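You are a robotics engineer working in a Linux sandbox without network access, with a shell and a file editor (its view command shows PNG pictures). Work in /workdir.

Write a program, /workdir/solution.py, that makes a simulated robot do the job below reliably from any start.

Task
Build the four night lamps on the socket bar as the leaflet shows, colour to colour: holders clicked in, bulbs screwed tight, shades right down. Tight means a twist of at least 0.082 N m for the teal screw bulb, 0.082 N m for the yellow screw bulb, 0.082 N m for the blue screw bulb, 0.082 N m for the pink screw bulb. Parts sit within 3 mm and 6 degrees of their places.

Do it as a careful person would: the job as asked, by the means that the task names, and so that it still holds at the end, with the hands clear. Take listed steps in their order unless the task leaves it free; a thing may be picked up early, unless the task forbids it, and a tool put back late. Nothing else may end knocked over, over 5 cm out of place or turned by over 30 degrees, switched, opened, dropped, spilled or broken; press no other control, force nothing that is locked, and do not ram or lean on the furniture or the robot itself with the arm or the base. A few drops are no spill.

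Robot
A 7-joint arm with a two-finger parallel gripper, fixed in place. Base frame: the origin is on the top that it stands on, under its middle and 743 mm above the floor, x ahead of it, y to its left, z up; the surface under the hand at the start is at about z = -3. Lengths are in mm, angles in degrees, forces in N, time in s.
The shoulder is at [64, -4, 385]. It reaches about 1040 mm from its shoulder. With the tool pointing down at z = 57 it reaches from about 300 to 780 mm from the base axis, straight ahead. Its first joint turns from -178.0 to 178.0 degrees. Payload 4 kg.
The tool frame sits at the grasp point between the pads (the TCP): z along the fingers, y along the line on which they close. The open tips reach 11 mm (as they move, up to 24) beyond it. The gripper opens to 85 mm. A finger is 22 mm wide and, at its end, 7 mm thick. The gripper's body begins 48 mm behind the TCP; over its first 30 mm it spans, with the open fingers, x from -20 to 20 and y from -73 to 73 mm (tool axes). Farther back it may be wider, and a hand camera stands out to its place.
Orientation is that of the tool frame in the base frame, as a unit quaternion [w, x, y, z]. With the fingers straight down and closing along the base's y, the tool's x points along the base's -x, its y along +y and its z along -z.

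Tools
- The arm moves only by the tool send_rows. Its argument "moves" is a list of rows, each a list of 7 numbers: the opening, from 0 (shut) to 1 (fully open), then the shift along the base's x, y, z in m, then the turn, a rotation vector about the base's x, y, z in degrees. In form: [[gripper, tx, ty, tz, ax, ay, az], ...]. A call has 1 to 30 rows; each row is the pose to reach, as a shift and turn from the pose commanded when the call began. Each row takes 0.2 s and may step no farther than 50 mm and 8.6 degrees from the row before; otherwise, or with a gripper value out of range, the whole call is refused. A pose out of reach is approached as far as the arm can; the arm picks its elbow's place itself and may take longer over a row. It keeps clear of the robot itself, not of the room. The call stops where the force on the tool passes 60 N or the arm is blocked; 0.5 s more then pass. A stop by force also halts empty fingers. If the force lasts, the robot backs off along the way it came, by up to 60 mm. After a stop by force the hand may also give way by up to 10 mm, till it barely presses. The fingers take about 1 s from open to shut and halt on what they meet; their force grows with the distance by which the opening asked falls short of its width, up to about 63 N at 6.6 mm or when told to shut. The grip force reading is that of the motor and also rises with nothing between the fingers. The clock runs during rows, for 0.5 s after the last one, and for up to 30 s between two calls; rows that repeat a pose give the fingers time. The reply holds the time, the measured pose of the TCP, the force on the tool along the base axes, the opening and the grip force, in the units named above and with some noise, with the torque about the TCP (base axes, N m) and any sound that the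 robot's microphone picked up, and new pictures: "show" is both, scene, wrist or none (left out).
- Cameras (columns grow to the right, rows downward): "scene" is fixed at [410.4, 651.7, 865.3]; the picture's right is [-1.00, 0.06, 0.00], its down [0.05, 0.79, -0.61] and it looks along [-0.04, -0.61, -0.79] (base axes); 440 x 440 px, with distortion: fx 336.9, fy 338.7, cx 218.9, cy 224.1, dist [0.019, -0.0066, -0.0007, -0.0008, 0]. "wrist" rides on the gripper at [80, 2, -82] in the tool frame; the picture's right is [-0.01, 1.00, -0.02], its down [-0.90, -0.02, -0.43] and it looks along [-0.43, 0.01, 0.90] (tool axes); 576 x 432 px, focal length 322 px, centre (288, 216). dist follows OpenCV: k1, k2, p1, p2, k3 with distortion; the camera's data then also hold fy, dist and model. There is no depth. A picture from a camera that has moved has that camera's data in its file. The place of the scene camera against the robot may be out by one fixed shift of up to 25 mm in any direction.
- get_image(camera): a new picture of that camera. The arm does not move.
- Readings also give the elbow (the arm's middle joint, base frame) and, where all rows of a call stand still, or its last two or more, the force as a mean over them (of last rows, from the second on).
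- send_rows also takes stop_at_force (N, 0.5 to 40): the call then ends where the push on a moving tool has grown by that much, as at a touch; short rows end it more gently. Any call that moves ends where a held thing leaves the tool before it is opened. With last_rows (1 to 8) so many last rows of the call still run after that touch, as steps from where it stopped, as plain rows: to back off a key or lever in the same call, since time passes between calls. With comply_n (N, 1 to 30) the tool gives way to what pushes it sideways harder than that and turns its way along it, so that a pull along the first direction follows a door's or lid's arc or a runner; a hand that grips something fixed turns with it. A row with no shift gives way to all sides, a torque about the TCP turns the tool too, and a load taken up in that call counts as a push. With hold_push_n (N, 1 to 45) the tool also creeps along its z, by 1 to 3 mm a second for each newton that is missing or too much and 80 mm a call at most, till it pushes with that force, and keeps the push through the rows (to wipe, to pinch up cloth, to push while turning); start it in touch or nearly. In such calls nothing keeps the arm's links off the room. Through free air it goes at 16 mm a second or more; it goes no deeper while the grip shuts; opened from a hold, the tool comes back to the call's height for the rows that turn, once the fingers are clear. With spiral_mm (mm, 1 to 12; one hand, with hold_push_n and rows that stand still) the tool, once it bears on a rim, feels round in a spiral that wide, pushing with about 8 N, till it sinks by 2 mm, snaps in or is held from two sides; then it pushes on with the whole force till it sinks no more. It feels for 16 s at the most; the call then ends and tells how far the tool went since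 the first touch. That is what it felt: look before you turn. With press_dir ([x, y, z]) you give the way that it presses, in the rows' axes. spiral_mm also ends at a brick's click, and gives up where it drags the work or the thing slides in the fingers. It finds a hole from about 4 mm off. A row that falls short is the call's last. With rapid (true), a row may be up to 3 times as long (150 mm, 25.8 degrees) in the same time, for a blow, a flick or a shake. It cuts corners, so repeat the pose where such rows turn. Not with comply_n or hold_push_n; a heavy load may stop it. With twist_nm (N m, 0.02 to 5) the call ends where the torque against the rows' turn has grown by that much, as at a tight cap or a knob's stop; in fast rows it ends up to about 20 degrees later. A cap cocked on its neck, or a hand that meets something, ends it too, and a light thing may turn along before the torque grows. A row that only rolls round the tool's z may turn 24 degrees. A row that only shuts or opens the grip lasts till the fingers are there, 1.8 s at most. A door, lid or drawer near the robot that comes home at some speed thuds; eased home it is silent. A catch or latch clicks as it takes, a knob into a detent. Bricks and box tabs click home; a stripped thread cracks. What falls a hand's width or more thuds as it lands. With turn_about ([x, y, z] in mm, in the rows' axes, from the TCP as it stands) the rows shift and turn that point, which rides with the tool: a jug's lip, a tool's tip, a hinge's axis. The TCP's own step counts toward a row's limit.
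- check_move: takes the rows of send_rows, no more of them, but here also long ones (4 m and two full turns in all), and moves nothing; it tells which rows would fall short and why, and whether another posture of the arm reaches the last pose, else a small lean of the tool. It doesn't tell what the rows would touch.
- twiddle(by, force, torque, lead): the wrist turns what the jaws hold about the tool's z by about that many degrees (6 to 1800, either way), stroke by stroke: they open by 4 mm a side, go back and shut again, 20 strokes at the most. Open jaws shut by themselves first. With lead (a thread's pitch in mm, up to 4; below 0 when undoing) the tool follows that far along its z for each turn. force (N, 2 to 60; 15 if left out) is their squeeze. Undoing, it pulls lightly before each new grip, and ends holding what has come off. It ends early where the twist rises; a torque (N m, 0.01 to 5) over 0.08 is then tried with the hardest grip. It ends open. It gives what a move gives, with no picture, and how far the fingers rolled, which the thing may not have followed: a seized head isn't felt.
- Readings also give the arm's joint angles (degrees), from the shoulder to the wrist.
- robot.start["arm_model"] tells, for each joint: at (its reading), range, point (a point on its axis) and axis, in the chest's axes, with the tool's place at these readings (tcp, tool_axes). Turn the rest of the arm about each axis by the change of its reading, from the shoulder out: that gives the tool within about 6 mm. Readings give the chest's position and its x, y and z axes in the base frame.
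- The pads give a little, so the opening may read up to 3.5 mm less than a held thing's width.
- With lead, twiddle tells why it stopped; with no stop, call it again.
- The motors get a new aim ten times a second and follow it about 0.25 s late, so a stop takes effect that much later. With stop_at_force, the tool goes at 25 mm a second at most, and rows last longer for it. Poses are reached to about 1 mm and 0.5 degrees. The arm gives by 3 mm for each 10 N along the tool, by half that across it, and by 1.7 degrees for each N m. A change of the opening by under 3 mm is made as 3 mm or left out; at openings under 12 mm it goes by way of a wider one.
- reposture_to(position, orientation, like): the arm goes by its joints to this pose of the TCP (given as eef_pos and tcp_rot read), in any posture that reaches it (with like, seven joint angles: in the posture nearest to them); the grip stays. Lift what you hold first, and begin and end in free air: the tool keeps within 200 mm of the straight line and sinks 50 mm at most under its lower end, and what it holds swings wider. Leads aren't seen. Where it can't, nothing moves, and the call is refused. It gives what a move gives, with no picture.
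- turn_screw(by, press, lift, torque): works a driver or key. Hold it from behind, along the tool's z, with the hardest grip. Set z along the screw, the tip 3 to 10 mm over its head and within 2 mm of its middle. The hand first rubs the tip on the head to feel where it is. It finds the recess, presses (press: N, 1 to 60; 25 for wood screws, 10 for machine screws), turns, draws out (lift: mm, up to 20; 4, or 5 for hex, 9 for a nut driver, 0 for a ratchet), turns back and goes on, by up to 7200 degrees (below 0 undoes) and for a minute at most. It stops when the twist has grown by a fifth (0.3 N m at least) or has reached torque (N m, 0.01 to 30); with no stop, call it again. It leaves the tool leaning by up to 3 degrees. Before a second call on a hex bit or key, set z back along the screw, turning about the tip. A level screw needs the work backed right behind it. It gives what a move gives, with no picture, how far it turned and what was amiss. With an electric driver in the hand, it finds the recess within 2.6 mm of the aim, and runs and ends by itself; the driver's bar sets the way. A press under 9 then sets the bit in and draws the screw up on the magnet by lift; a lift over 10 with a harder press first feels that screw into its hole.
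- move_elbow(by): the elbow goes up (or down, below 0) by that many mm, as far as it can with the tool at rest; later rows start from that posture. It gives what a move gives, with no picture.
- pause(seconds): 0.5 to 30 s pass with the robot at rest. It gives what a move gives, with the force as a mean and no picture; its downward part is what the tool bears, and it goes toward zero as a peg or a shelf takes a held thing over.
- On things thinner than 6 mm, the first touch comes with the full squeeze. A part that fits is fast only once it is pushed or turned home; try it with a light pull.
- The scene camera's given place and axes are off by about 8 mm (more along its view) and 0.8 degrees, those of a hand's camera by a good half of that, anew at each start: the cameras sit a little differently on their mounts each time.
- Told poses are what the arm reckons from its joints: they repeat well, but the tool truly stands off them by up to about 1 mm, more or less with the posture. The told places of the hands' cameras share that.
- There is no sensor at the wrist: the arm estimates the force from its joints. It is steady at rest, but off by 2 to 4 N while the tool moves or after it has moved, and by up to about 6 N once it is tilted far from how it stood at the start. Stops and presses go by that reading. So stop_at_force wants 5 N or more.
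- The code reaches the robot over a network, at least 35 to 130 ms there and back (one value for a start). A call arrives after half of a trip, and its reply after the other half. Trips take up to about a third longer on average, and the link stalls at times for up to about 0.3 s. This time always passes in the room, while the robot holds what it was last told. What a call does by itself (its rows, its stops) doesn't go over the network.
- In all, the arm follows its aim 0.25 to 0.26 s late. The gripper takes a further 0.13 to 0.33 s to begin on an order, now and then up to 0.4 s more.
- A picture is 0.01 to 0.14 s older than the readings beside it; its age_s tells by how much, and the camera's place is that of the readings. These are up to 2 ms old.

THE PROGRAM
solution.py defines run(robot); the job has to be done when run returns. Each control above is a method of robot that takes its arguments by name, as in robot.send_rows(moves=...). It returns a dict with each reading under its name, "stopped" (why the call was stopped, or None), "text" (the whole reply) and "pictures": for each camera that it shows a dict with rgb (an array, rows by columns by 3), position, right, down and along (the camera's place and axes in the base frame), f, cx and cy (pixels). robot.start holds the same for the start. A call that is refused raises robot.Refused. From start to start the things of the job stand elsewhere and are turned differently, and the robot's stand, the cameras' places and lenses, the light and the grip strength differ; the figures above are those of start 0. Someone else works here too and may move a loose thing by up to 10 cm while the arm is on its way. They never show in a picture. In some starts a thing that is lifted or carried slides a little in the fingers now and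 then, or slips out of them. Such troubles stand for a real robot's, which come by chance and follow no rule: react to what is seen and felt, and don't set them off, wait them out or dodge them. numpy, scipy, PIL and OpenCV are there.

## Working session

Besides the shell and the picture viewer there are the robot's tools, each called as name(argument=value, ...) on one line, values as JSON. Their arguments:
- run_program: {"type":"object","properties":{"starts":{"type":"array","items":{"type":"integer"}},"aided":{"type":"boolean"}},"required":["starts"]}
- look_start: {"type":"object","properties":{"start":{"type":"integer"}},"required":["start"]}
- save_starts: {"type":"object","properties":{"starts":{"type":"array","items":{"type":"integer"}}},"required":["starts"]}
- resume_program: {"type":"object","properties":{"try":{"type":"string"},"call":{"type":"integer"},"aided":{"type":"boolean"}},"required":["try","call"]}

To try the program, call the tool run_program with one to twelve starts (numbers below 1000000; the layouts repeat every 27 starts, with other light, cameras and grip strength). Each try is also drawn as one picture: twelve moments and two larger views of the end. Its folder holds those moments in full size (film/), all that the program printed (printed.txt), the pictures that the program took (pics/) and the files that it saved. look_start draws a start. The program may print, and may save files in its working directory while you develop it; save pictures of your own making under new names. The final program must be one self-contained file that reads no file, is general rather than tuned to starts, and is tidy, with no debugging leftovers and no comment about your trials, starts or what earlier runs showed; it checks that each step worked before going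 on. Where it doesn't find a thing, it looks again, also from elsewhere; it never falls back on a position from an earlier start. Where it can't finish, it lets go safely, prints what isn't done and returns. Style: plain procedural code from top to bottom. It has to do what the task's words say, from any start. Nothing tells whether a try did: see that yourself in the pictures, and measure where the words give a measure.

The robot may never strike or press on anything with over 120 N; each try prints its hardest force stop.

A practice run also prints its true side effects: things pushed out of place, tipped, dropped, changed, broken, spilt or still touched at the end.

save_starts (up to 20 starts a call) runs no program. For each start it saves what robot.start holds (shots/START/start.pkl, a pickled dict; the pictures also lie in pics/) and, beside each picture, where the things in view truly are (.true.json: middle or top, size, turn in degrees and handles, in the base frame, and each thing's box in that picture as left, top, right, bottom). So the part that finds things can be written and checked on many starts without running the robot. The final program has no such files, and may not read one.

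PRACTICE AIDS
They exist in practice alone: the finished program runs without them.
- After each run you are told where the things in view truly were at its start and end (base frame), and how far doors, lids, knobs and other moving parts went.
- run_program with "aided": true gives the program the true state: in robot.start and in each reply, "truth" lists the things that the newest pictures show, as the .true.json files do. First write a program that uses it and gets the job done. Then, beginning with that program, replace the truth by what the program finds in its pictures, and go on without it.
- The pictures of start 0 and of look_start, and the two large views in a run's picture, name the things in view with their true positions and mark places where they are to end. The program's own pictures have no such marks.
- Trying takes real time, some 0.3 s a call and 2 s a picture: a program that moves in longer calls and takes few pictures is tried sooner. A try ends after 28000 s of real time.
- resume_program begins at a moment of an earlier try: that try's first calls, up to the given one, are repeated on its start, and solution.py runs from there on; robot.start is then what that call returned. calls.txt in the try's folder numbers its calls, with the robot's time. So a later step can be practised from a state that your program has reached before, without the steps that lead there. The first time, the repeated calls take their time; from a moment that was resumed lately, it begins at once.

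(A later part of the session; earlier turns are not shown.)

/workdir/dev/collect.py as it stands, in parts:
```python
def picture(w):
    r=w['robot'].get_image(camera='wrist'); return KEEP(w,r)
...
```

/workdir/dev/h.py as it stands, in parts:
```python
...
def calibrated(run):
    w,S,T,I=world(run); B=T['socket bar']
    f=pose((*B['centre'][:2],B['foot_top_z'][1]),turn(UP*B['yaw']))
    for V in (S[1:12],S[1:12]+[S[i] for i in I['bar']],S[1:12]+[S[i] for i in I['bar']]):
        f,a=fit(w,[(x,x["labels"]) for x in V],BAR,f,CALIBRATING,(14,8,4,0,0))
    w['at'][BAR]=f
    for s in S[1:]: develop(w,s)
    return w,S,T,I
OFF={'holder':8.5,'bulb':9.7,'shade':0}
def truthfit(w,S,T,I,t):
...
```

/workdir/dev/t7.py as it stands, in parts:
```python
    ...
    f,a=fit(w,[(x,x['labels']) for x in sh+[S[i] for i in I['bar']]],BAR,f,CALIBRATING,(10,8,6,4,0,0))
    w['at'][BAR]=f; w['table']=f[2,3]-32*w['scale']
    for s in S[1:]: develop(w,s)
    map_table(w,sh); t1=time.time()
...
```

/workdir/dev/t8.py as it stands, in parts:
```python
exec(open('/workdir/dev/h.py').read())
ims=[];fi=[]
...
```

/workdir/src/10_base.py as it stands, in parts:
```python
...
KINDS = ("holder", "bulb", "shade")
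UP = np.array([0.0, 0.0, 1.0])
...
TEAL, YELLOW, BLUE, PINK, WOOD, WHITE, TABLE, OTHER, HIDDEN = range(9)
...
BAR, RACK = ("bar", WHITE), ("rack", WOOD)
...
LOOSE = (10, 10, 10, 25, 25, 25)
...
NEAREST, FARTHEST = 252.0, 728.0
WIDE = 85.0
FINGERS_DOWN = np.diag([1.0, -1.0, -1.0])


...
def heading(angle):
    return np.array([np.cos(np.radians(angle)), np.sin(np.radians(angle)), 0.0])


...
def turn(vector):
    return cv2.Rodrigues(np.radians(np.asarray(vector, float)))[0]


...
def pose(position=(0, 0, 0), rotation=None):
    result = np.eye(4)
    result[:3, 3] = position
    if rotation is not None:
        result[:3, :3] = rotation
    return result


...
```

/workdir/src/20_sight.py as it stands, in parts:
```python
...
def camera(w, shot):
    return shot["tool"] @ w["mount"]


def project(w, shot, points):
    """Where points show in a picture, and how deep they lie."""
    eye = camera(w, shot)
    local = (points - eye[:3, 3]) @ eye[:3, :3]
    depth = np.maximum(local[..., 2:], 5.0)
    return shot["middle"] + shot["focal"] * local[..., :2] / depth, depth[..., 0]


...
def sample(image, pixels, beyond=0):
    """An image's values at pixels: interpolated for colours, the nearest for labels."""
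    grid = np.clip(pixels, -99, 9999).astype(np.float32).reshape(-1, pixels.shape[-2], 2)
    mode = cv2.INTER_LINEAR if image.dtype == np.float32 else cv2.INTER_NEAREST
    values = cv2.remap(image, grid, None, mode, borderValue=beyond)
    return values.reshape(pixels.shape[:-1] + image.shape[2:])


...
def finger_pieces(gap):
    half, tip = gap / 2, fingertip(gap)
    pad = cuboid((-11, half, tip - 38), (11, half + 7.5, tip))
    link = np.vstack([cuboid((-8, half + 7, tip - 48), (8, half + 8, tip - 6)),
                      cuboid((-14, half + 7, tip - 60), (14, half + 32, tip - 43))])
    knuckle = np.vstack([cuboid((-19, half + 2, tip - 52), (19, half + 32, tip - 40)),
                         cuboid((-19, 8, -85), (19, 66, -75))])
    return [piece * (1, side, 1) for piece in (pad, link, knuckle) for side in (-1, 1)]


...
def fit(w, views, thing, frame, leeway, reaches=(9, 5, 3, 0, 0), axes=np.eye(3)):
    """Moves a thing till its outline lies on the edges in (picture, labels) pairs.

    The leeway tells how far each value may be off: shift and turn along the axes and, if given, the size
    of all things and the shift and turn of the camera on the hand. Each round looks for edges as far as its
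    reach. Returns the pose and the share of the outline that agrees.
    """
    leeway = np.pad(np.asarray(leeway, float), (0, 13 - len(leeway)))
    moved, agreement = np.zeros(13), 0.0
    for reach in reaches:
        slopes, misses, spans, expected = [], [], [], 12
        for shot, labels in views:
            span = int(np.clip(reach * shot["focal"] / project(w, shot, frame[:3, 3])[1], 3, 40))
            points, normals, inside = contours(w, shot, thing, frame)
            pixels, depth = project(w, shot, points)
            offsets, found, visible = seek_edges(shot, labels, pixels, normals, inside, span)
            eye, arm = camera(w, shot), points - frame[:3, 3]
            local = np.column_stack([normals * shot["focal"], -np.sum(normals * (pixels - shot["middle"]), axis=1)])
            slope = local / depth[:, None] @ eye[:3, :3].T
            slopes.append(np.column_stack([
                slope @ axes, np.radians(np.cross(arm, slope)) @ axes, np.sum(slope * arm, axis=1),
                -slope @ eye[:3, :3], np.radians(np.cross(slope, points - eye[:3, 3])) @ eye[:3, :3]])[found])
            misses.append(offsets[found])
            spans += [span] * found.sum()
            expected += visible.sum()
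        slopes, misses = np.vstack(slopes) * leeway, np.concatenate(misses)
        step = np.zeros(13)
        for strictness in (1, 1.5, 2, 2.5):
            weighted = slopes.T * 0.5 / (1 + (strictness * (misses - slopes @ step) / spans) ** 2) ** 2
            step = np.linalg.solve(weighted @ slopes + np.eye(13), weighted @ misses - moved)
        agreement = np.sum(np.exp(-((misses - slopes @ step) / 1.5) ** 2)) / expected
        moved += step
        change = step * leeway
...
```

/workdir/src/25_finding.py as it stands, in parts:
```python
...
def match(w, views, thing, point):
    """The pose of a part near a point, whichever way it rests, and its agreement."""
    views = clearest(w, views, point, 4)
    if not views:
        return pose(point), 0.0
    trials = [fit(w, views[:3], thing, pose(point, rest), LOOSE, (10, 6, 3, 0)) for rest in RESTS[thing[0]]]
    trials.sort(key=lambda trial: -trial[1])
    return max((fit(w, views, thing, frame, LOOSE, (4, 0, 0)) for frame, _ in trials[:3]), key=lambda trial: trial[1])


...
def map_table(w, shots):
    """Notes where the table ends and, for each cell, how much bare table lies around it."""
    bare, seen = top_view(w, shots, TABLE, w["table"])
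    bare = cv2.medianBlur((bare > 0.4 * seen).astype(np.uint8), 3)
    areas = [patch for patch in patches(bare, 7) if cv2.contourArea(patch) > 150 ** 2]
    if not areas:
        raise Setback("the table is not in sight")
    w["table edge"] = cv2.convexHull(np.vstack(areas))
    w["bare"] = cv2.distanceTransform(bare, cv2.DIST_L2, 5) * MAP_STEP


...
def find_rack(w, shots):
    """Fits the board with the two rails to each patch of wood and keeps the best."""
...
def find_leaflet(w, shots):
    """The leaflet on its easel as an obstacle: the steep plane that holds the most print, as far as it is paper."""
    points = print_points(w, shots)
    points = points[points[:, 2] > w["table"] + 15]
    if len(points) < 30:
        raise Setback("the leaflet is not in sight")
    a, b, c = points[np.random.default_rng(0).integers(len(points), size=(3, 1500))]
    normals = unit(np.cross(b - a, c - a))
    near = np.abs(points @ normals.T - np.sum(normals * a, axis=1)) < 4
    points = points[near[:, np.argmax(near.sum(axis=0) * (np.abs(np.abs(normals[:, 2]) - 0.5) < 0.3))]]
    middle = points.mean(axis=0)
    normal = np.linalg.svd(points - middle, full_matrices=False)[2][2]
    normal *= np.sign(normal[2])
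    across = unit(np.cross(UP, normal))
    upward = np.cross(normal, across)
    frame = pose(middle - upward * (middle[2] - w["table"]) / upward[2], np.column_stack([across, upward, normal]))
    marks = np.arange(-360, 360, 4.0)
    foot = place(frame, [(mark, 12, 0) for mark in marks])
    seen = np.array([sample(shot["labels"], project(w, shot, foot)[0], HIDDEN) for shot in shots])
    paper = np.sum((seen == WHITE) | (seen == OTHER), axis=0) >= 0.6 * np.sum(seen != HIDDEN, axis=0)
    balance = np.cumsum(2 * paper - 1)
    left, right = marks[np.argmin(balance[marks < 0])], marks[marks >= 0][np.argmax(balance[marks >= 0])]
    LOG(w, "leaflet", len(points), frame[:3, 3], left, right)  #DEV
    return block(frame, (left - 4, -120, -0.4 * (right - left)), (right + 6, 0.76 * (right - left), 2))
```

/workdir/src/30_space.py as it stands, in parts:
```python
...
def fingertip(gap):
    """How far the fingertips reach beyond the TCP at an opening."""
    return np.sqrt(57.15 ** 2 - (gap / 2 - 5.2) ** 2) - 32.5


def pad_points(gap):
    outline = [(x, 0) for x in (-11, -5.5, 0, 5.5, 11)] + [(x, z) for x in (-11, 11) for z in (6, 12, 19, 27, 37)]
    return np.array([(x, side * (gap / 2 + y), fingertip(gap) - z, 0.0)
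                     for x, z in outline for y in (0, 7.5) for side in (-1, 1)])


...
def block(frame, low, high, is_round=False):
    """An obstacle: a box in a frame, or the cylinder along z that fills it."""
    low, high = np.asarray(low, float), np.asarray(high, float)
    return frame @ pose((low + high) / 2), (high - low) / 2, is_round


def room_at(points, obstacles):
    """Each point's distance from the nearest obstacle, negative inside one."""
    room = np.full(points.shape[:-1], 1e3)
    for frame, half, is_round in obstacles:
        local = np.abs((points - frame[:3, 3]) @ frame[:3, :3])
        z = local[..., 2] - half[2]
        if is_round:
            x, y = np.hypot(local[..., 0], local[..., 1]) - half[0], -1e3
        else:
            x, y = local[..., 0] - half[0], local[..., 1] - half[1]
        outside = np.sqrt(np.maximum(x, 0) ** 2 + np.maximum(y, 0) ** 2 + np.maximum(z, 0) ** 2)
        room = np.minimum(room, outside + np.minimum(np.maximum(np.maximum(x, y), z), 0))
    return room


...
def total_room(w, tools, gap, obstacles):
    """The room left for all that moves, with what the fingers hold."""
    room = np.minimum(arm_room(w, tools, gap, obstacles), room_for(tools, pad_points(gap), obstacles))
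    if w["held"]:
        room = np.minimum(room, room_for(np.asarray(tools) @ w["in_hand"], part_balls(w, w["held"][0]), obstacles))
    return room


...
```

View /workdir/view/m1.png

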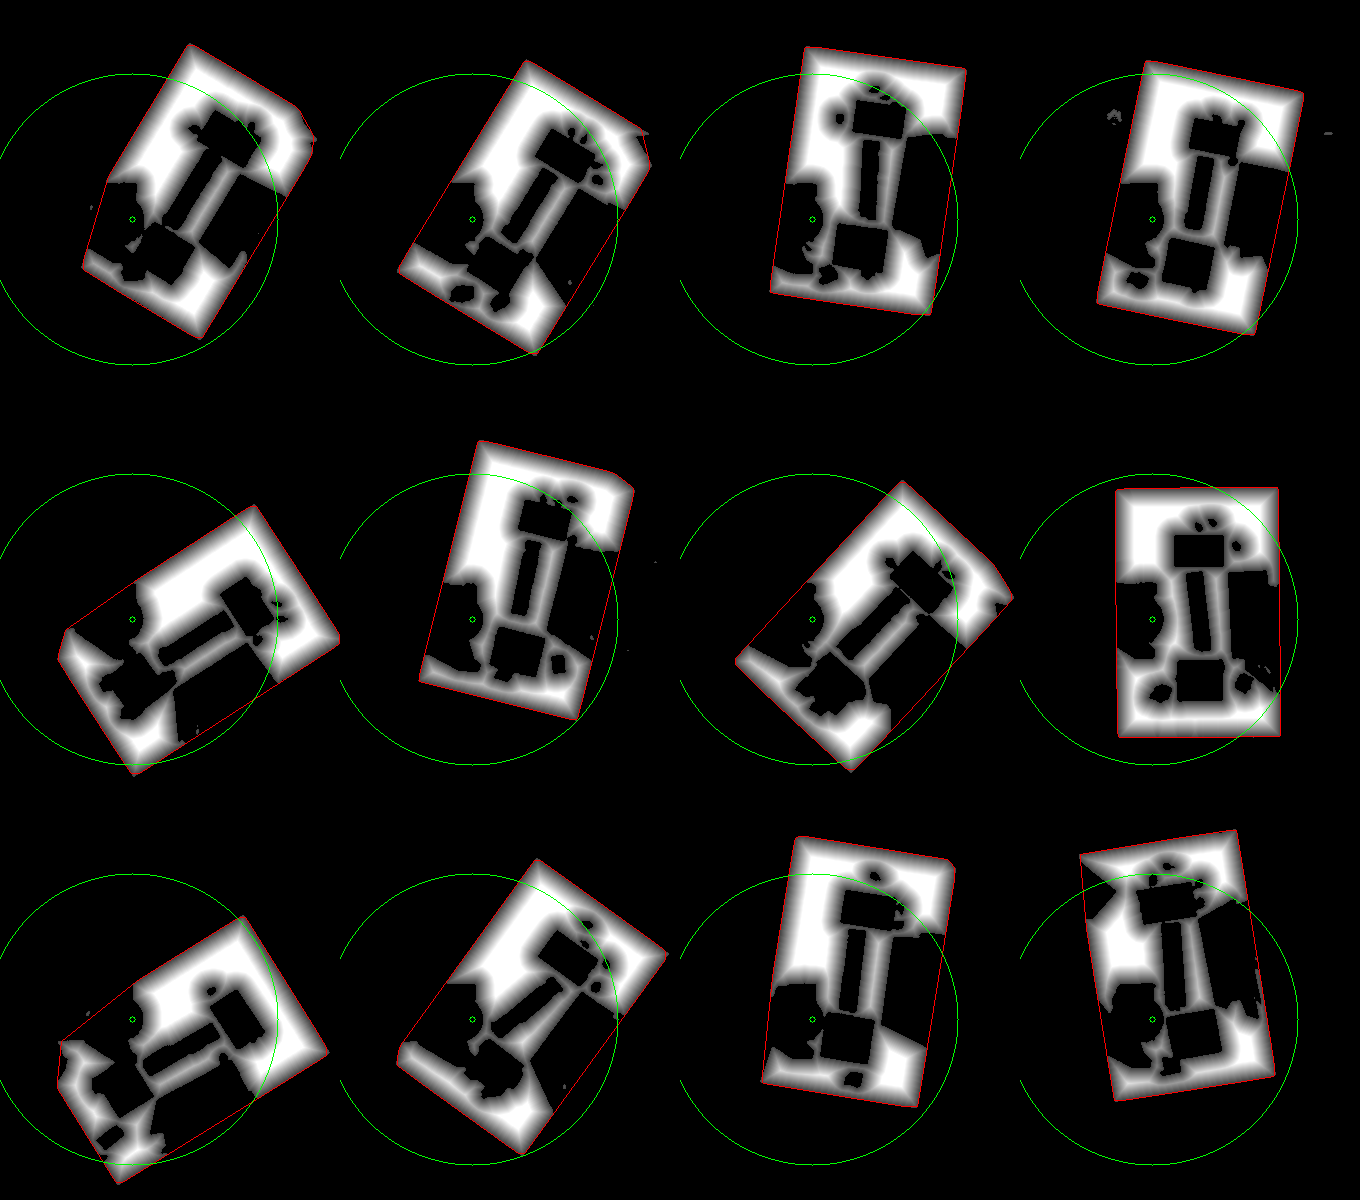

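View /workdir/view/m2.png

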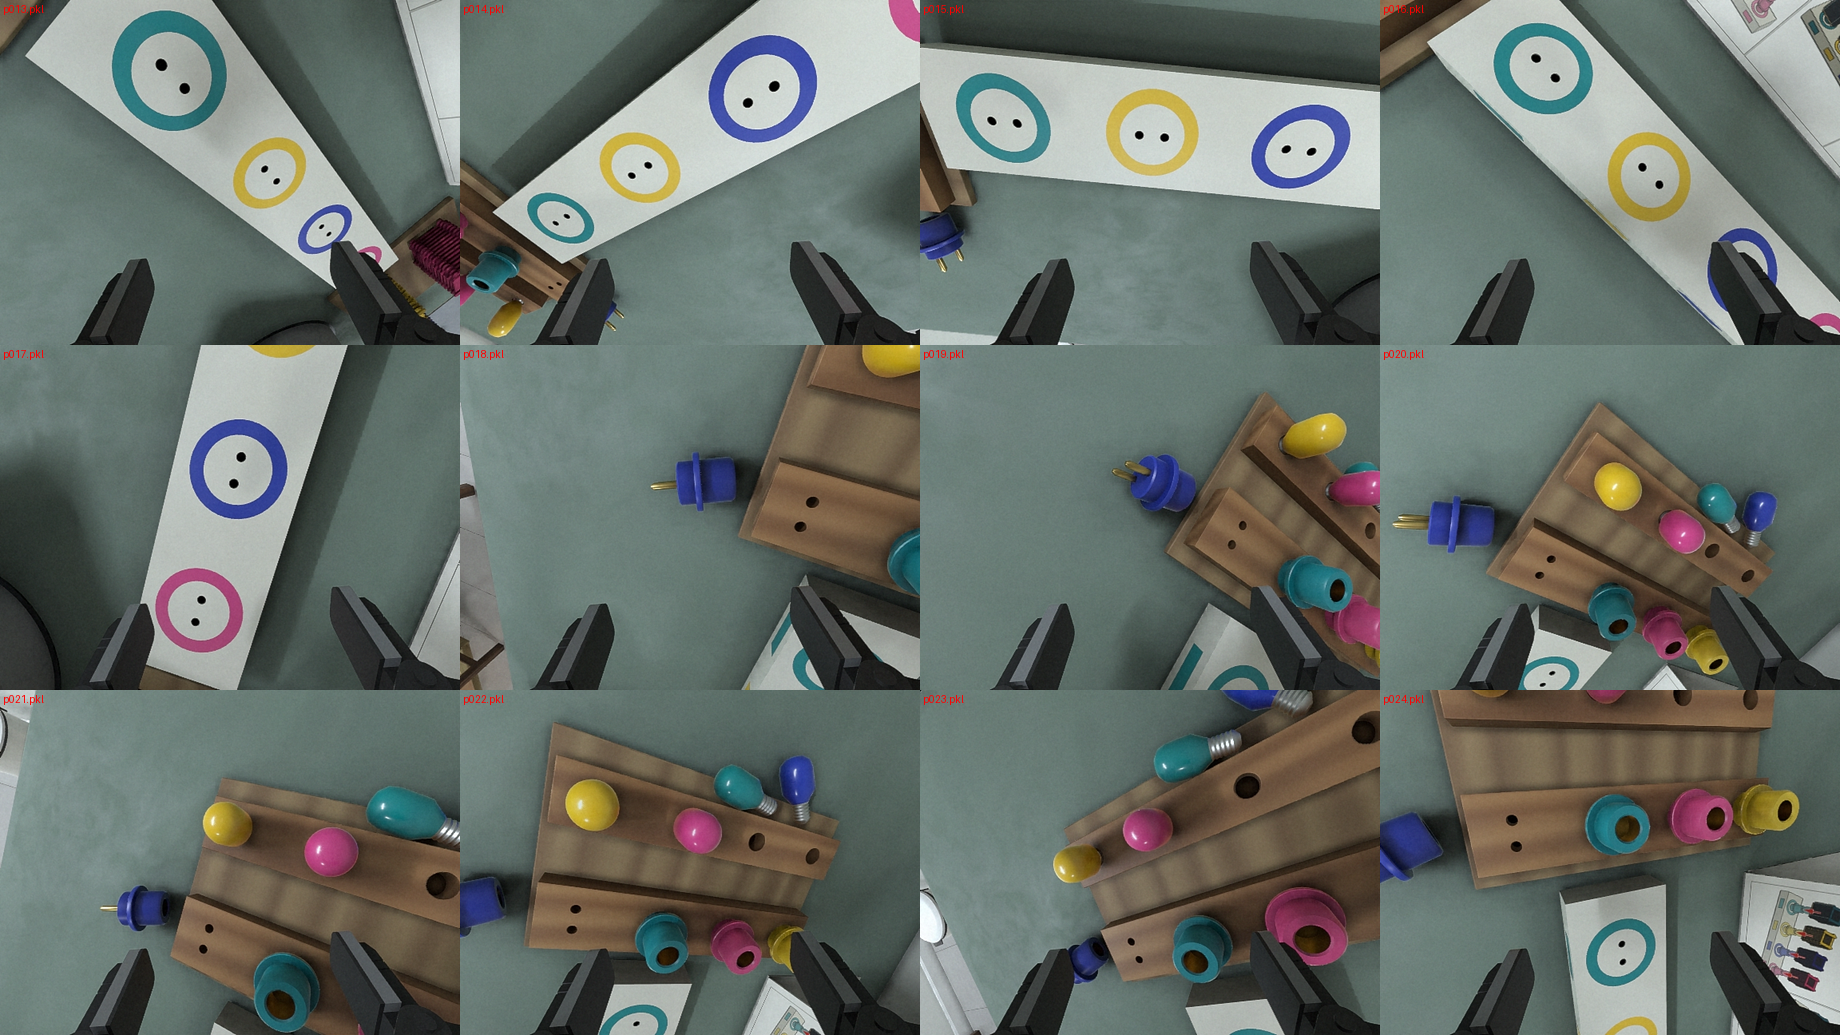

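```bash
cd /workdir && sed -i 's/^BAR_BOX/PIN_OFFSET = 8.0\nBAR_BOX/' src/15_things.py && python3 dev/t8.py
```

```text
31 h0:0.80  h1:0.87|0.41  h2:0.79  PINS [0, 1]  h3:0.80|0.53  b0:0.81|0.39  b1:0.77|0.21  b2:0.84  b3:0.76|0.35  s0:0.76  s1:0.73  s2:0.78  s3:0.78
32 h0:0.80  h1:0.80  PINS [1, -1]  h2:0.84  h3:0.81|0.42  b0:0.80|0.36  b1:0.78  b2:0.84  b3:0.80|0.18  s0:0.78  s1:0.74  s2:0.80  s3:0.77
36 h0:0.80  h1:0.85|0.37  h2:0.82  PINS [-3, 2]  h3:0.82|0.39  b0:0.80|0.43  b1:0.82|0.27  b2:0.77 e1 da-4 s2.0  b3:0.81|0.34  s0:0.82  s1:0.80  s2:0.82  s3:0.80
39 h0:0.81|0.29  h1:0.78  PINS [0, 1]  h2:0.82|0.32  h3:0.83|0.39  b0:0.69 e1 da-4 s2.0|0.41  b1:0.79|0.31  b2:0.83|0.30  b3:0.81|0.44  s0:0.81  s1:0.77  s2:0.81  s3:0.82
42 h0:0.83  h1:0.84  PINS [-4, 0]  h2:0.85  h3:0.82|0.33  b0:0.82|0.23  b1:0.78|0.39  b2:0.80  b3:0.82|0.35  s0:0.77  s1:0.73  s2:0.82  s3:0.70 e2 da0 s2.0
45 h0:0.82  h1:0.78 e1 da-4 s2.0  PINS [1, 0]  h2:0.83  h3:0.84|0.46  b0:0.84|0.30  b1:0.81  b2:0.84  b3:0.85|0.45  s0:0.80  s1:0.79  s2:0.79  s3:0.79
46 h0:0.80  h1:0.74|0.39  PINS [1, -4]  h2:0.76  PINS [-1, 1]  h3:0.78|0.37  b0:0.80|0.26  b1:0.76|0.35  b2:0.84  b3:0.71 e3 da7 s1.9|0.29  s0:0.71  s1:0.78  s2:0.72  s3:0.72
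47 h0:0.82|0.48  h1:0.77|0.39  PINS [1, -2]  h2:0.83|0.37  h3:0.78|0.35  b0:0.65 e3 da13 s1.9|0.47  b1:0.84|0.35  b2:0.83  b3:0.81|0.36  s0:0.77  s1:0.79  s2:0.76  s3:0.81
48 h0:0.80  h1:0.82|0.43  PINS [1, -3]  h2:0.83  PINS [0, 2]  h3:0.82|0.43  b0:0.66 e6 da17 s2.0|0.35  b1:0.83|0.37  b2:0.81  b3:0.76|0.32  s0:0.79  s1:0.80  s2:0.83  s3:0.78
50 h0:0.80  h1:0.77  PINS [-1, 3]  h2:0.87  h3:0.79  b0:0.64 e1 da7 s2.0|0.34  b1:0.76  b2:0.80  b3:0.82  s0:0.77  s1:0.76  s2:0.71  s3:0.75
51 h0:0.83|0.54  h1:0.70  PINS [-1, 2]  h2:0.85|0.33  h3:0.84  b0:0.64 e5 da14 s2.0|0.36  b1:0.78|0.40  b2:0.82  b3:0.84  s0:0.74  s1:0.68  s2:0.80  s3:0.79
52 h0:0.85  h1:0.79|0.49  PINS [0, 1]  h2:0.84|0.19  h3:0.78|0.32  b0:0.83  b1:0.82|0.42  b2:0.82  b3:0.82|0.51  s0:0.67  s2:0.71 e2 da0 s1.9  s3:0.70 e2 da0 s2.0
```

View /workdir/view/m1.png

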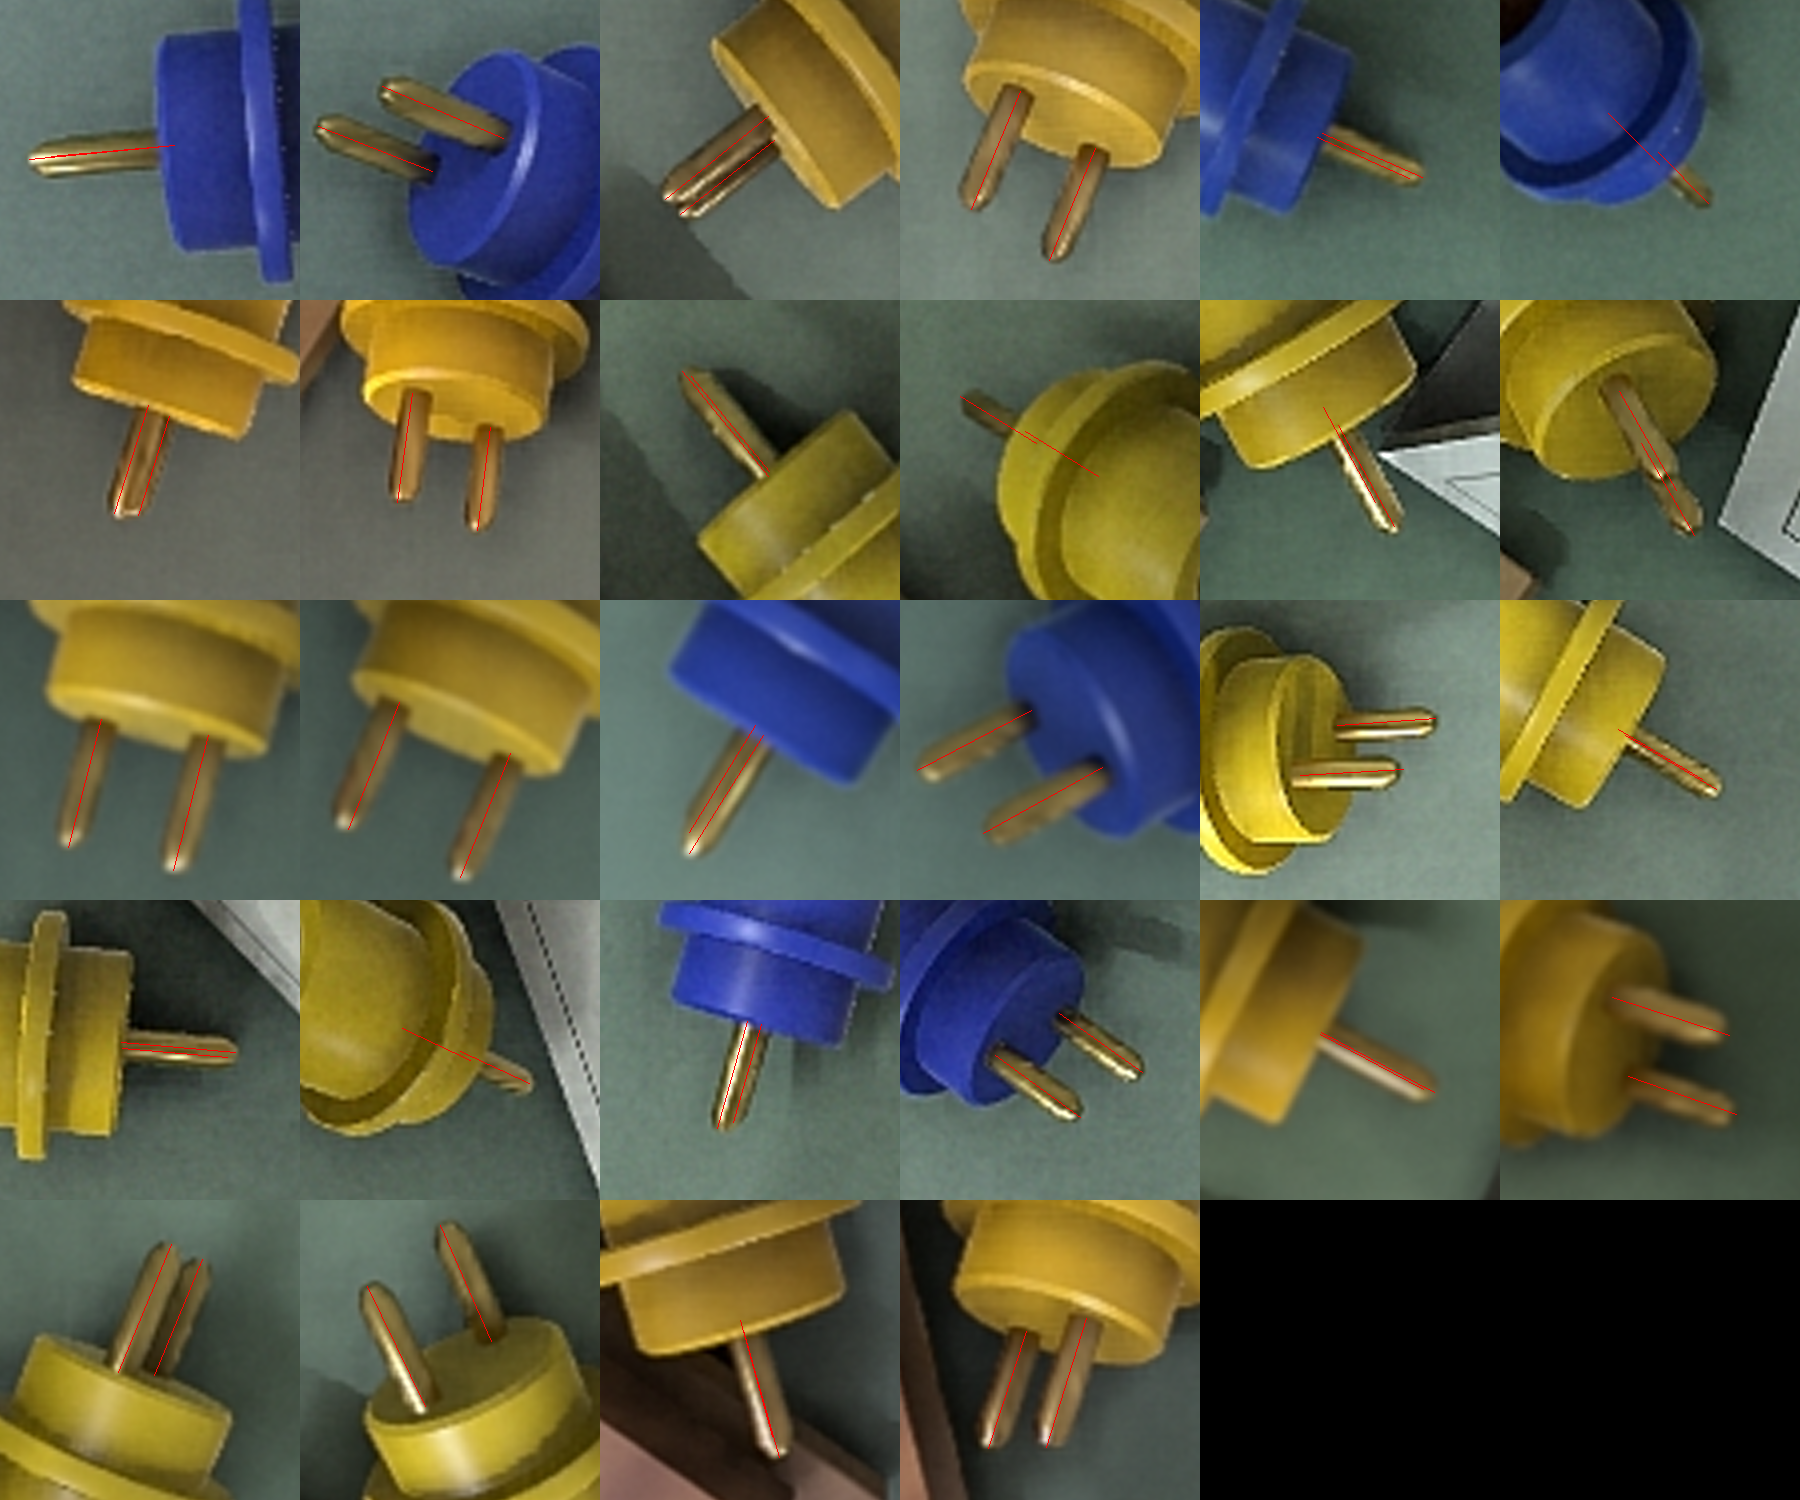

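View /workdir/view/m2.png

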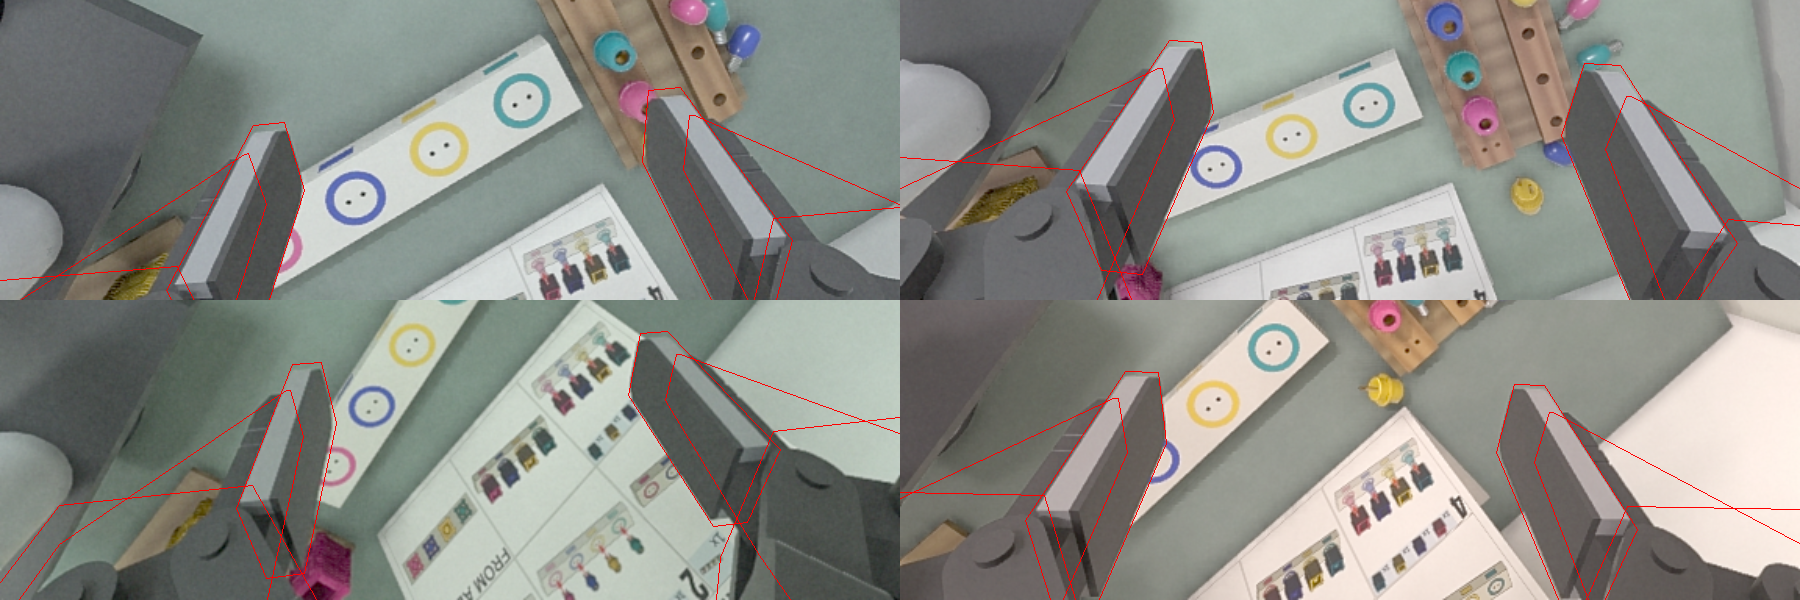

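```bash
cd /workdir && python3 - <<'E'
s=open('src/20_sight.py').read()
s=s.replace('''            eye, arm = camera(w, shot), points - frame[:3, 3]
''','''            eye, arm = camera(w, shot), points - frame[:3, 3]
            visible &= ~screened(points, eye[:3, 3], screens)
            found &= visible
''')
s=s.replace('''    moved, agreement = np.zeros(13), 0.0
''','''    screens = blocks(w, RACK, w["at"][RACK])[1:] if thing[0] in KINDS else []
    moved, agreement = np.zeros(13), 0.0
''')
s=s.replace('slopes, misses, spans, expected = [], [], [], 12','slopes, misses, spans, expected = [], [], [], 8')
s=s.replace('expected += visible.sum()','expected += 0.95 * visible.sum() + 0.05 * len(visible)')
s=s.replace('''    link = np.vstack([cuboid((-8, half + 7, tip - 48), (8, half + 8, tip - 6)),
                      cuboid((-14, half + 7, tip - 60), (14, half + 32, tip - 43))])
    knuckle = np.vstack([cuboid((-19, half + 2, tip - 52), (19, half + 32, tip - 40)),
                         cuboid((-19, 8, -85), (19, 66, -75))])
    return [piece * (1, side, 1) for piece in (pad, link, knuckle) for side in (-1, 1)]''','''    rib = cuboid((-8, half + 7, tip - 48), (8, half + 15, tip - 6))
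    knuckle = np.vstack([cuboid((-19, half + 2, tip - 52), (19, half + 32, tip - 38)),
                         cuboid((-19, 8, -85), (19, 66, -75))])
    return [piece * (1, side, 1) for piece in (pad, rib, knuckle) for side in (-1, 1)]''')
open('src/20_sight.py','w').write(s)
s=open('src/30_space.py').read()
s=s.replace('''    outline = [(x, 0) for x in (-11, -5.5, 0, 5.5, 11)] + [(x, z) for x in (-11, 11) for z in (6, 12, 19, 27, 37)]
    return np.array([(x, side * (gap / 2 + y), fingertip(gap) - z, 0.0)
                     for x, z in outline for y in (0, 7.5) for side in (-1, 1)])''','''    """The fingers' ends as balls without a radius, in the tool frame."""
    rim = [(x, 0) for x in (-11, -5.5, 0, 5.5, 11)] + [(x, z) for x in (-11, 11) for z in (6, 12, 19, 27, 37)]
    points = [(x, y, z) for x, z in rim for y in (0, 7.5)]
    points += [(x, y, z) for x in (-7, 7) for y, z in ((10, 6), (12.5, 12), (14.5, 19), (15, 27), (15, 35))]
    return np.array([(x, side * (gap / 2 + y), fingertip(gap) - z, 0.0) for x, y, z in points for side in (-1, 1)])''')
s=s.replace('''def room_at(points, obstacles):
    """Each point's distance from the nearest obstacle, negative inside one."""
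    room = np.full(points.shape[:-1], 1e3)
    for frame, half, is_round in obstacles:
        local''','''def blocks(w, thing, frame):
    return [block(frame, np.multiply(low, w["scale"]), np.multiply(high, w["scale"]), thing[0] in ("holder", "bulb"))
            for low, high in BOXES[thing[0]]]


def surroundings(w, without=()):
    """All obstacles, save the things named and the one in the fingers."""
    return w["fixtures"] + [obstacle for thing, frame in w["at"].items() if thing != w["held"] and thing not in without
                            for obstacle in blocks(w, thing, frame)]


def screened(points, eyes, obstacles):
    """Whether the lines of sight between points and eyes pass through an obstacle's box."""
    hit = np.zeros(np.broadcast_shapes(points.shape, eyes.shape)[:-1], bool)
    for frame, half, _ in obstacles:
        start, way = (points - frame[:3, 3]) @ frame[:3, :3], (eyes - points) @ frame[:3, :3] + 1e-9
        a, b = (-half - start) / way, (half - start) / way
        hit |= np.maximum(np.minimum(a, b).max(axis=-1), 0) < np.minimum(np.maximum(a, b).min(axis=-1), 1)
    return hit


def room_at(points, obstacles):
    """Each point's distance from the nearest obstacle, negative inside one and AMPLE at the most."""
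    room = np.full(points.shape[:-1], AMPLE)
    if not room.size:
        return room
    corners = cuboid(points.reshape(-1, 3).min(axis=0), points.reshape(-1, 3).max(axis=0))
    for frame, half, is_round in obstacles:
        bounds = (corners - frame[:3, 3]) @ frame[:3, :3]
        if np.any(bounds.min(axis=0) > half + AMPLE) or np.any(bounds.max(axis=0) < -half - AMPLE):
            continue
        local''')
s=s.replace('part_balls(w, w["held"][0])','BALLS[w["held"][0]] * w["scale"]')
open('src/30_space.py','w').write(s)
s=open('src/10_base.py').read()
s=s.replace('WIDE = 85.0\n','WIDE = 85.0\nAMPLE = 30.0\n')
open('src/10_base.py','w').write(s)
E
cat > src/15_things.py <<'E'
# ---------------------------------------------------------------- the things, at their usual size
# A thing is named by (kind, label). A part's frame lies in the middle of its coloured body, with z up as it
# is built in and a holder's x through its pins. The bar's frame lies on its top, the rack's on the table.

def lathe(*profile):
    return np.array([radius * heading(a) + height * UP for radius, height in profile for a in range(0, 360, 10)])


def cuboid(low, high):
    return np.array(list(itertools.product(*zip(low, high))), float)


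def wall(side):
    """One side of a shade: a stack of sticks with round ends."""
    post = lathe((5.1, -26.7), (5.1, 31))[::3]
    return np.vstack([post + (27.2, 22.9, 0), post + (-27.2, 22.9, 0)]) @ turn(UP * side)


SOCKETS = (-144.0, -48.0, 48.0, 144.0)
RING, RING_HOLE = lathe((30, 0)), lathe((21, 0))
PIN_OFFSET = 8.0
THREAD = lathe((7.5, -18), (7, -34), (3, -37.7))

# What the things take up, as boxes or the cylinders that fill them.
BOXES = {
    "holder": (((-14.4, -14.4, -17.6), (14.4, 14.4, 18)), ((-19.4, -19.4, -6.4), (19.4, 19.4, -2.5)),
               ((-10, -10, -35), (10, 10, -17.6))),
    "bulb": (((-13, -13, -15), (13, 13, 18.4)), ((-7, -7, -37.7), (7, 7, -15))),
    "shade": (((-32, -32, -32), (32, 32, 32)),),
    "bar": (((-195, -40, -32), (195, 40, 0)),),
    "rack": (((-80, -125, 0), (80, 125, 9)), ((17, -118, 9), (67, 118, 27)), ((-62, -118, 9), (-22, 118, 25))),
}

# What shows in a thing's colour, as convex pieces.
SHAPES = {
    "holder": [lathe((13.5, -17.6), (14.4, -16.7), (14.4, -6.4)), lathe((14.4, -2.5), (14.4, 16.4), (13.1, 18)),
               lathe((18.9, -6.4), (19.4, -5.9), (19.4, -3), (18.9, -2.5))],
    "bulb": [lathe((7.5, -18.5), (13, -9.6), (13, 7), (12, 11.5), (9.8, 15), (5.9, 17.5), (0, 18.4))],
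    "shade": [cuboid((-26, -26, -26.7), (26, 26, 31))] + [wall(side) for side in (0, 90, 180, 270)],
    "bar": [cuboid(*BOXES["bar"][0]) * (1, 1, 0)],
    "rack": [cuboid(*box) for box in BOXES["rack"]],
}

# A carried part as balls (x, y, z, radius).
BALLS = {
    "holder": np.array([(0, 0, 6, 18), (0, 0, -5, 20), (0, 0, -26, 12)], float),
    "bulb": np.array([(0, 0, 6, 14), (0, 0, -9, 14), (0, 0, -30, 9)], float),
    "shade": np.array([(*corner, 21) for corner in cuboid((-17, -17, -17), (17, 17, 17))]),
}

# The ways a part may rest, each with how likely it is, and the width of its blob in a picture.
LYING = [turn(UP * a) @ turn((0, 90, 0)) for a in range(0, 360, 45)]
RESTS = {
    "holder": [(np.eye(3), 1), (FINGERS_DOWN, 0.88)] + [(rest, 1) for rest in LYING],
    "bulb": [(np.eye(3), 1)] + [(rest, 1) for rest in LYING],
    "shade": [(turn(UP * a), 1) for a in (0, 30, 60)] + [(rest, 0.88) for rest in LYING[:4]],
}
BLOB_SIZES = {"holder": (20, 52), "bulb": (14, 48), "shade": (40, 115)}

# For each part: its width in the fingers, its lower and upper end, and its height over the bar when it is home.
WIDTH = {"holder": 28.8, "bulb": 26.0, "shade": 56.0}
ENDS = {"holder": (-35.0, 18.0), "bulb": (-37.7, 18.4), "shade": (-32.0, 32.0)}
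HOME = {"holder": 17.8, "bulb": 56.6, "shade": 47.3}


E
python3 - <<'E'
s=open('/workdir/src/25_finding.py').read()
s=s.replace('''    trials = [fit(w, views[:3], thing, pose(point, rest), LOOSE, (10, 6, 3, 0)) for rest in RESTS[thing[0]]]
    trials.sort(key=lambda trial: -trial[1])
    return max((fit(w, views, thing, frame, LOOSE, (4, 0, 0)) for frame, _ in trials[:3]), key=lambda trial: trial[1])
''','''    trials = [(0, pose(point, rest), odds) for rest, odds in RESTS[thing[0]]]
    for count, reaches in ((3, (10, 6, 3, 0)), (1, (5, 3, 0, 0))):
        fits = [(fit(w, views, thing, frame, LOOSE, reaches), odds) for _, frame, odds in trials]
        trials = sorted([(agreement * odds, frame, odds) for (frame, agreement), odds in fits], key=lambda t: -t[0])[:count]
    return trials[0][1], trials[0][0]
''')
s=s.replace('''    paper = np.sum((seen == WHITE) | (seen == OTHER), axis=0) >= 0.6 * np.sum(seen != HIDDEN, axis=0)
''','''    light = np.array([sample(shot["rgb"], project(w, shot, foot)[0]).min(axis=1) for shot in shots]) * (seen != HIDDEN)
    light = light.sum(axis=0) / np.maximum(np.sum(seen != HIDDEN, axis=0), 1)
    paper = ((np.sum((seen == WHITE) | (seen == OTHER), axis=0) >= 0.6 * np.sum(seen != HIDDEN, axis=0))
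             | (light > 0.82 * np.median(light[np.abs(marks) < 100])))
''')
s=s.replace('''    w["table edge"] = cv2.convexHull(np.vstack(areas))''','''    w["table edge"] = cv2.boxPoints(cv2.minAreaRect(np.vstack(areas)))''')
open('/workdir/src/25_finding.py','w').write(s)
s=open('/workdir/dev/h.py').read()
s=s.replace("    w['at'][BAR]=f\n","    w['at'][BAR]=f; w['table']=f[2,3]-32*w['scale']\n").replace("    return w,S,T,I\nOFF","    map_table(w,S[1:12]); w['at'][RACK]=find_rack(w,S[1:12])\n    return w,S,T,I\nOFF")
open('/workdir/dev/h.py','w').write(s)
E
(python3 dev/t7.py > view/a.txt 2>&1 &); python3 dev/t8.py; sleep 20; cat view/a.txt
```

```text
31 h0:0.85  h1:0.89|0.36  h2:0.80  PINS [-1, 0]  h3:0.84|0.61  b0:0.84|0.50  b1:0.79|0.28  b2:0.87  b3:0.79|0.39  s0:0.77  s1:0.73  s2:0.79  s3:0.79
32 h0:0.83  h1:0.82  PINS [0, -2]  h2:0.87  h3:0.85|0.47  b0:0.83|0.40  b1:0.80  b2:0.88  b3:0.83|0.32  s0:0.79  s1:0.75  s2:0.81  s3:0.78
36 h0:0.82  h1:0.88|0.35  h2:0.85  PINS [-3, 3]  h3:0.83|0.37  b0:0.84|0.42  b1:0.87|0.36  b2:0.79  b3:0.85|0.22  s0:0.83  s1:0.81  s2:0.83  s3:0.81
39 h0:0.85|0.30  h1:0.82  PINS [0, 0]  h2:0.84|0.31  h3:0.86|0.40  b0:0.73 e1 da-4 s2.0|0.40  b1:0.83|0.40  b2:0.88|0.28  b3:0.85|0.43  s0:0.82  s1:0.78  s2:0.82  s3:0.84
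42 h0:0.86  h1:0.86  PINS [-3, 0]  h2:0.87  h3:0.83|0.53  b0:0.85|0.50  b1:0.81|0.45  b2:0.84  b3:0.86|0.37  s0:0.78  s1:0.75  s2:0.83  s3:0.71 e2 da0 s2.0
45 h0:0.85  h1:0.79 e1 da-4 s2.0  PINS [0, -3]  h2:0.86  h3:0.87|0.49  b0:0.87|0.32  b1:0.85  b2:0.88  b3:0.88|0.35  s0:0.81  s1:0.80  s2:0.81  s3:0.80
46 h0:0.82  h1:0.73|0.41  PINS [1, -2]  h2:0.78  PINS [-1, 1]  h3:0.80|0.36  b0:0.83|0.33  b1:0.79|0.46  b2:0.88  b3:0.74 e3 da7 s1.9|0.33  s0:0.73  s1:0.79  s2:0.73  s3:0.73
47 h0:0.85|0.47  h1:0.80|0.42  PINS [0, 1]  h2:0.85|0.38  h3:0.81|0.38  b0:0.68 e3 da12 s1.9|0.38  b1:0.88|0.41  b2:0.86  b3:0.86|0.35  s0:0.78  s1:0.81  s2:0.77  s3:0.82
48 h0:0.83  h1:0.84|0.42  PINS [0, -3]  h2:0.85  PINS [0, 2]  h3:0.85|0.44  b0:0.71 e6 da18 s2.0|0.34  b1:0.87|0.42  b2:0.84  b3:0.80|0.32  s0:0.81  s1:0.81  s2:0.85  s3:0.81
50 h0:0.82  h1:0.79  PINS [-1, 2]  h2:0.89  h3:0.81  b0:0.75 e1 da4 s2.0|0.37  b1:0.81  b2:0.83  b3:0.86  s0:0.78  s1:0.77  s2:0.72  s3:0.76
51 h0:0.85|0.53  h1:0.73  PINS [-1, 2]  h2:0.88|0.44  h3:0.87  b0:0.68 e6 da22 s2.0|0.36  b1:0.82|0.44  b2:0.86  b3:0.88  s0:0.75  s1:0.69  s2:0.81  s3:0.80
52 h0:0.88  h1:0.82|0.45  PINS [0, 0]  h2:0.86|0.39  h3:0.82|0.35  b0:0.87  b1:0.85|0.46  b2:0.85  b3:0.85|0.24  s0:0.67  s2:0.72 e2 da0 s1.9  s3:0.72 e2 da0 s2.0
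31 bar0.92 [ 0.27 -0.2 ] rack [0.18 0.52] -0.0 leaf [-10.  -5.   1.] [ 7. -4.  1.] [  7. 149. 267.] [397.0, 182.0, 251.0]
     ["('bulb', 0) e19 da3 (90)", "('bulb', 2) e9 da-29 (96)"] t 1.1 0.7 2.6
32 bar0.92 [0.56 0.24] rack [ 0.08 -0.08] -0.4 leaf [-8. -5.  1.] [ 5. -5.  1.] [  5. 154. 274.] [413.0, 190.0, 261.0]
     ["('bulb', 0) e18 da2 (90)"] t 1.0 0.6 2.7
36 bar0.90 [-0.41 -0.09] rack [0.2  0.94] -0.1 leaf [-8. -7.  1.] [ 6. -7.  1.] [  6. 165. 298.] [448.0, 205.0, 283.0]
     ["('holder', 0) e3 da12 (0)", "('holder', 2) e1 da12 (71)", "('bulb', 0) e6 da-22 (90)", "('bulb', 2) e3 da-2 (90)"] t 1.0 0.7 2.7
39 bar0.93 [ 0.18 -0.09] rack [ 1.03 -0.49] 0.3 leaf [-9. -6.  1.] [ 8. -6.  1.] [  8. 154. 277.] [413.0, 189.0, 261.0]
     ["('bulb', 0) e16 da18 (90)", "('bulb', 3) e3 da8 (90)"] t 1.1 0.6 2.4
42 bar0.88 [ 1.19 -0.58] rack [ 1.97 -0.  ] 0.2 leaf [-8. -3.  1.] [ 7. -3.  1.] [  7. 162. 288.] [431.0, 198.0, 272.0]
     ["('bulb', 2) e6 da-9 (90)"] t 1.0 0.5 2.7
45 bar0.93 [-0.14 -0.  ] rack [-0.41 -0.13] -0.1 leaf [-8. -9.  1.] [ 1. -8.  1.] [  1. 158. 284.] [433.0, 198.0, 273.0]
     ["('bulb', 0) e8 da21 (90)"] t 1.0 0.5 2.5
46 bar0.82 [ 0.5  -0.28] rack [0.42 0.58] 0.1 leaf [49. -4.  1.] [ 9. -4.  1.] [  8. 141. 254.] [434.0, 199.0, 274.0]
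     ["('bulb', 2) e8 da33 (90)"] t 1.1 0.5 3.3
47 bar0.94 [0.57 0.09] rack [0.21 0.38] -0.4 leaf [-8. -6.  1.] [10. -4.  1.] [  9. 160. 286.] [424.0, 194.0, 268.0]
     ["('holder', 2) e4 da9 (0)", "('bulb', 0) e3 da10 (0)", "('bulb', 2) e5 da25 (90)"] t 1.1 0.6 2.4
48 bar0.89 [-0.06  0.41] rack [-0.38  0.2 ] 0.4 leaf [-8. -6.  1.] [ 6. -2.  1.] [  4. 158. 280.] [420.0, 193.0, 265.0]
     ["('shade', 0) e58 da88 (0)", "('bulb', 2) e3 da10 (90)"] t 1.1 0.4 2.3
50 bar0.78 [0.43 1.23] rack [ 0.04 -0.  ] 0.1 leaf [-7. -8.  1.] [ 6. -4.  1.] [  4. 161. 285.] [429.0, 197.0, 271.0]
     ["('bulb', 0) e9 da26 (90)", "('bulb', 2) e8 da23 (90)", "('bulb', 3) e1 da14 (90)"] t 1.0 0.5 2.1
51 bar0.92 [0.32 0.28] rack [0.79 0.49] -0.3 leaf [-6. -5.  1.] [ 5. -5.  1.] [  5. 163. 291.] [439.0, 201.0, 277.0]
     ["('bulb', 0) e3 da15 (0)"] t 1.1 0.5 3.4
52 bar0.90 [0.6  0.35] rack [0.53 0.9 ] 0.0 leaf [-8. -7.  1.] [ 5. -5.  1.] [  4. 162. 287.] [433.0, 198.0, 273.0]
     ["('holder', 2) e4 da2 (0)", "('bulb', 0) e2 da14 (90)"] t 1.0 0.5 3.0
```

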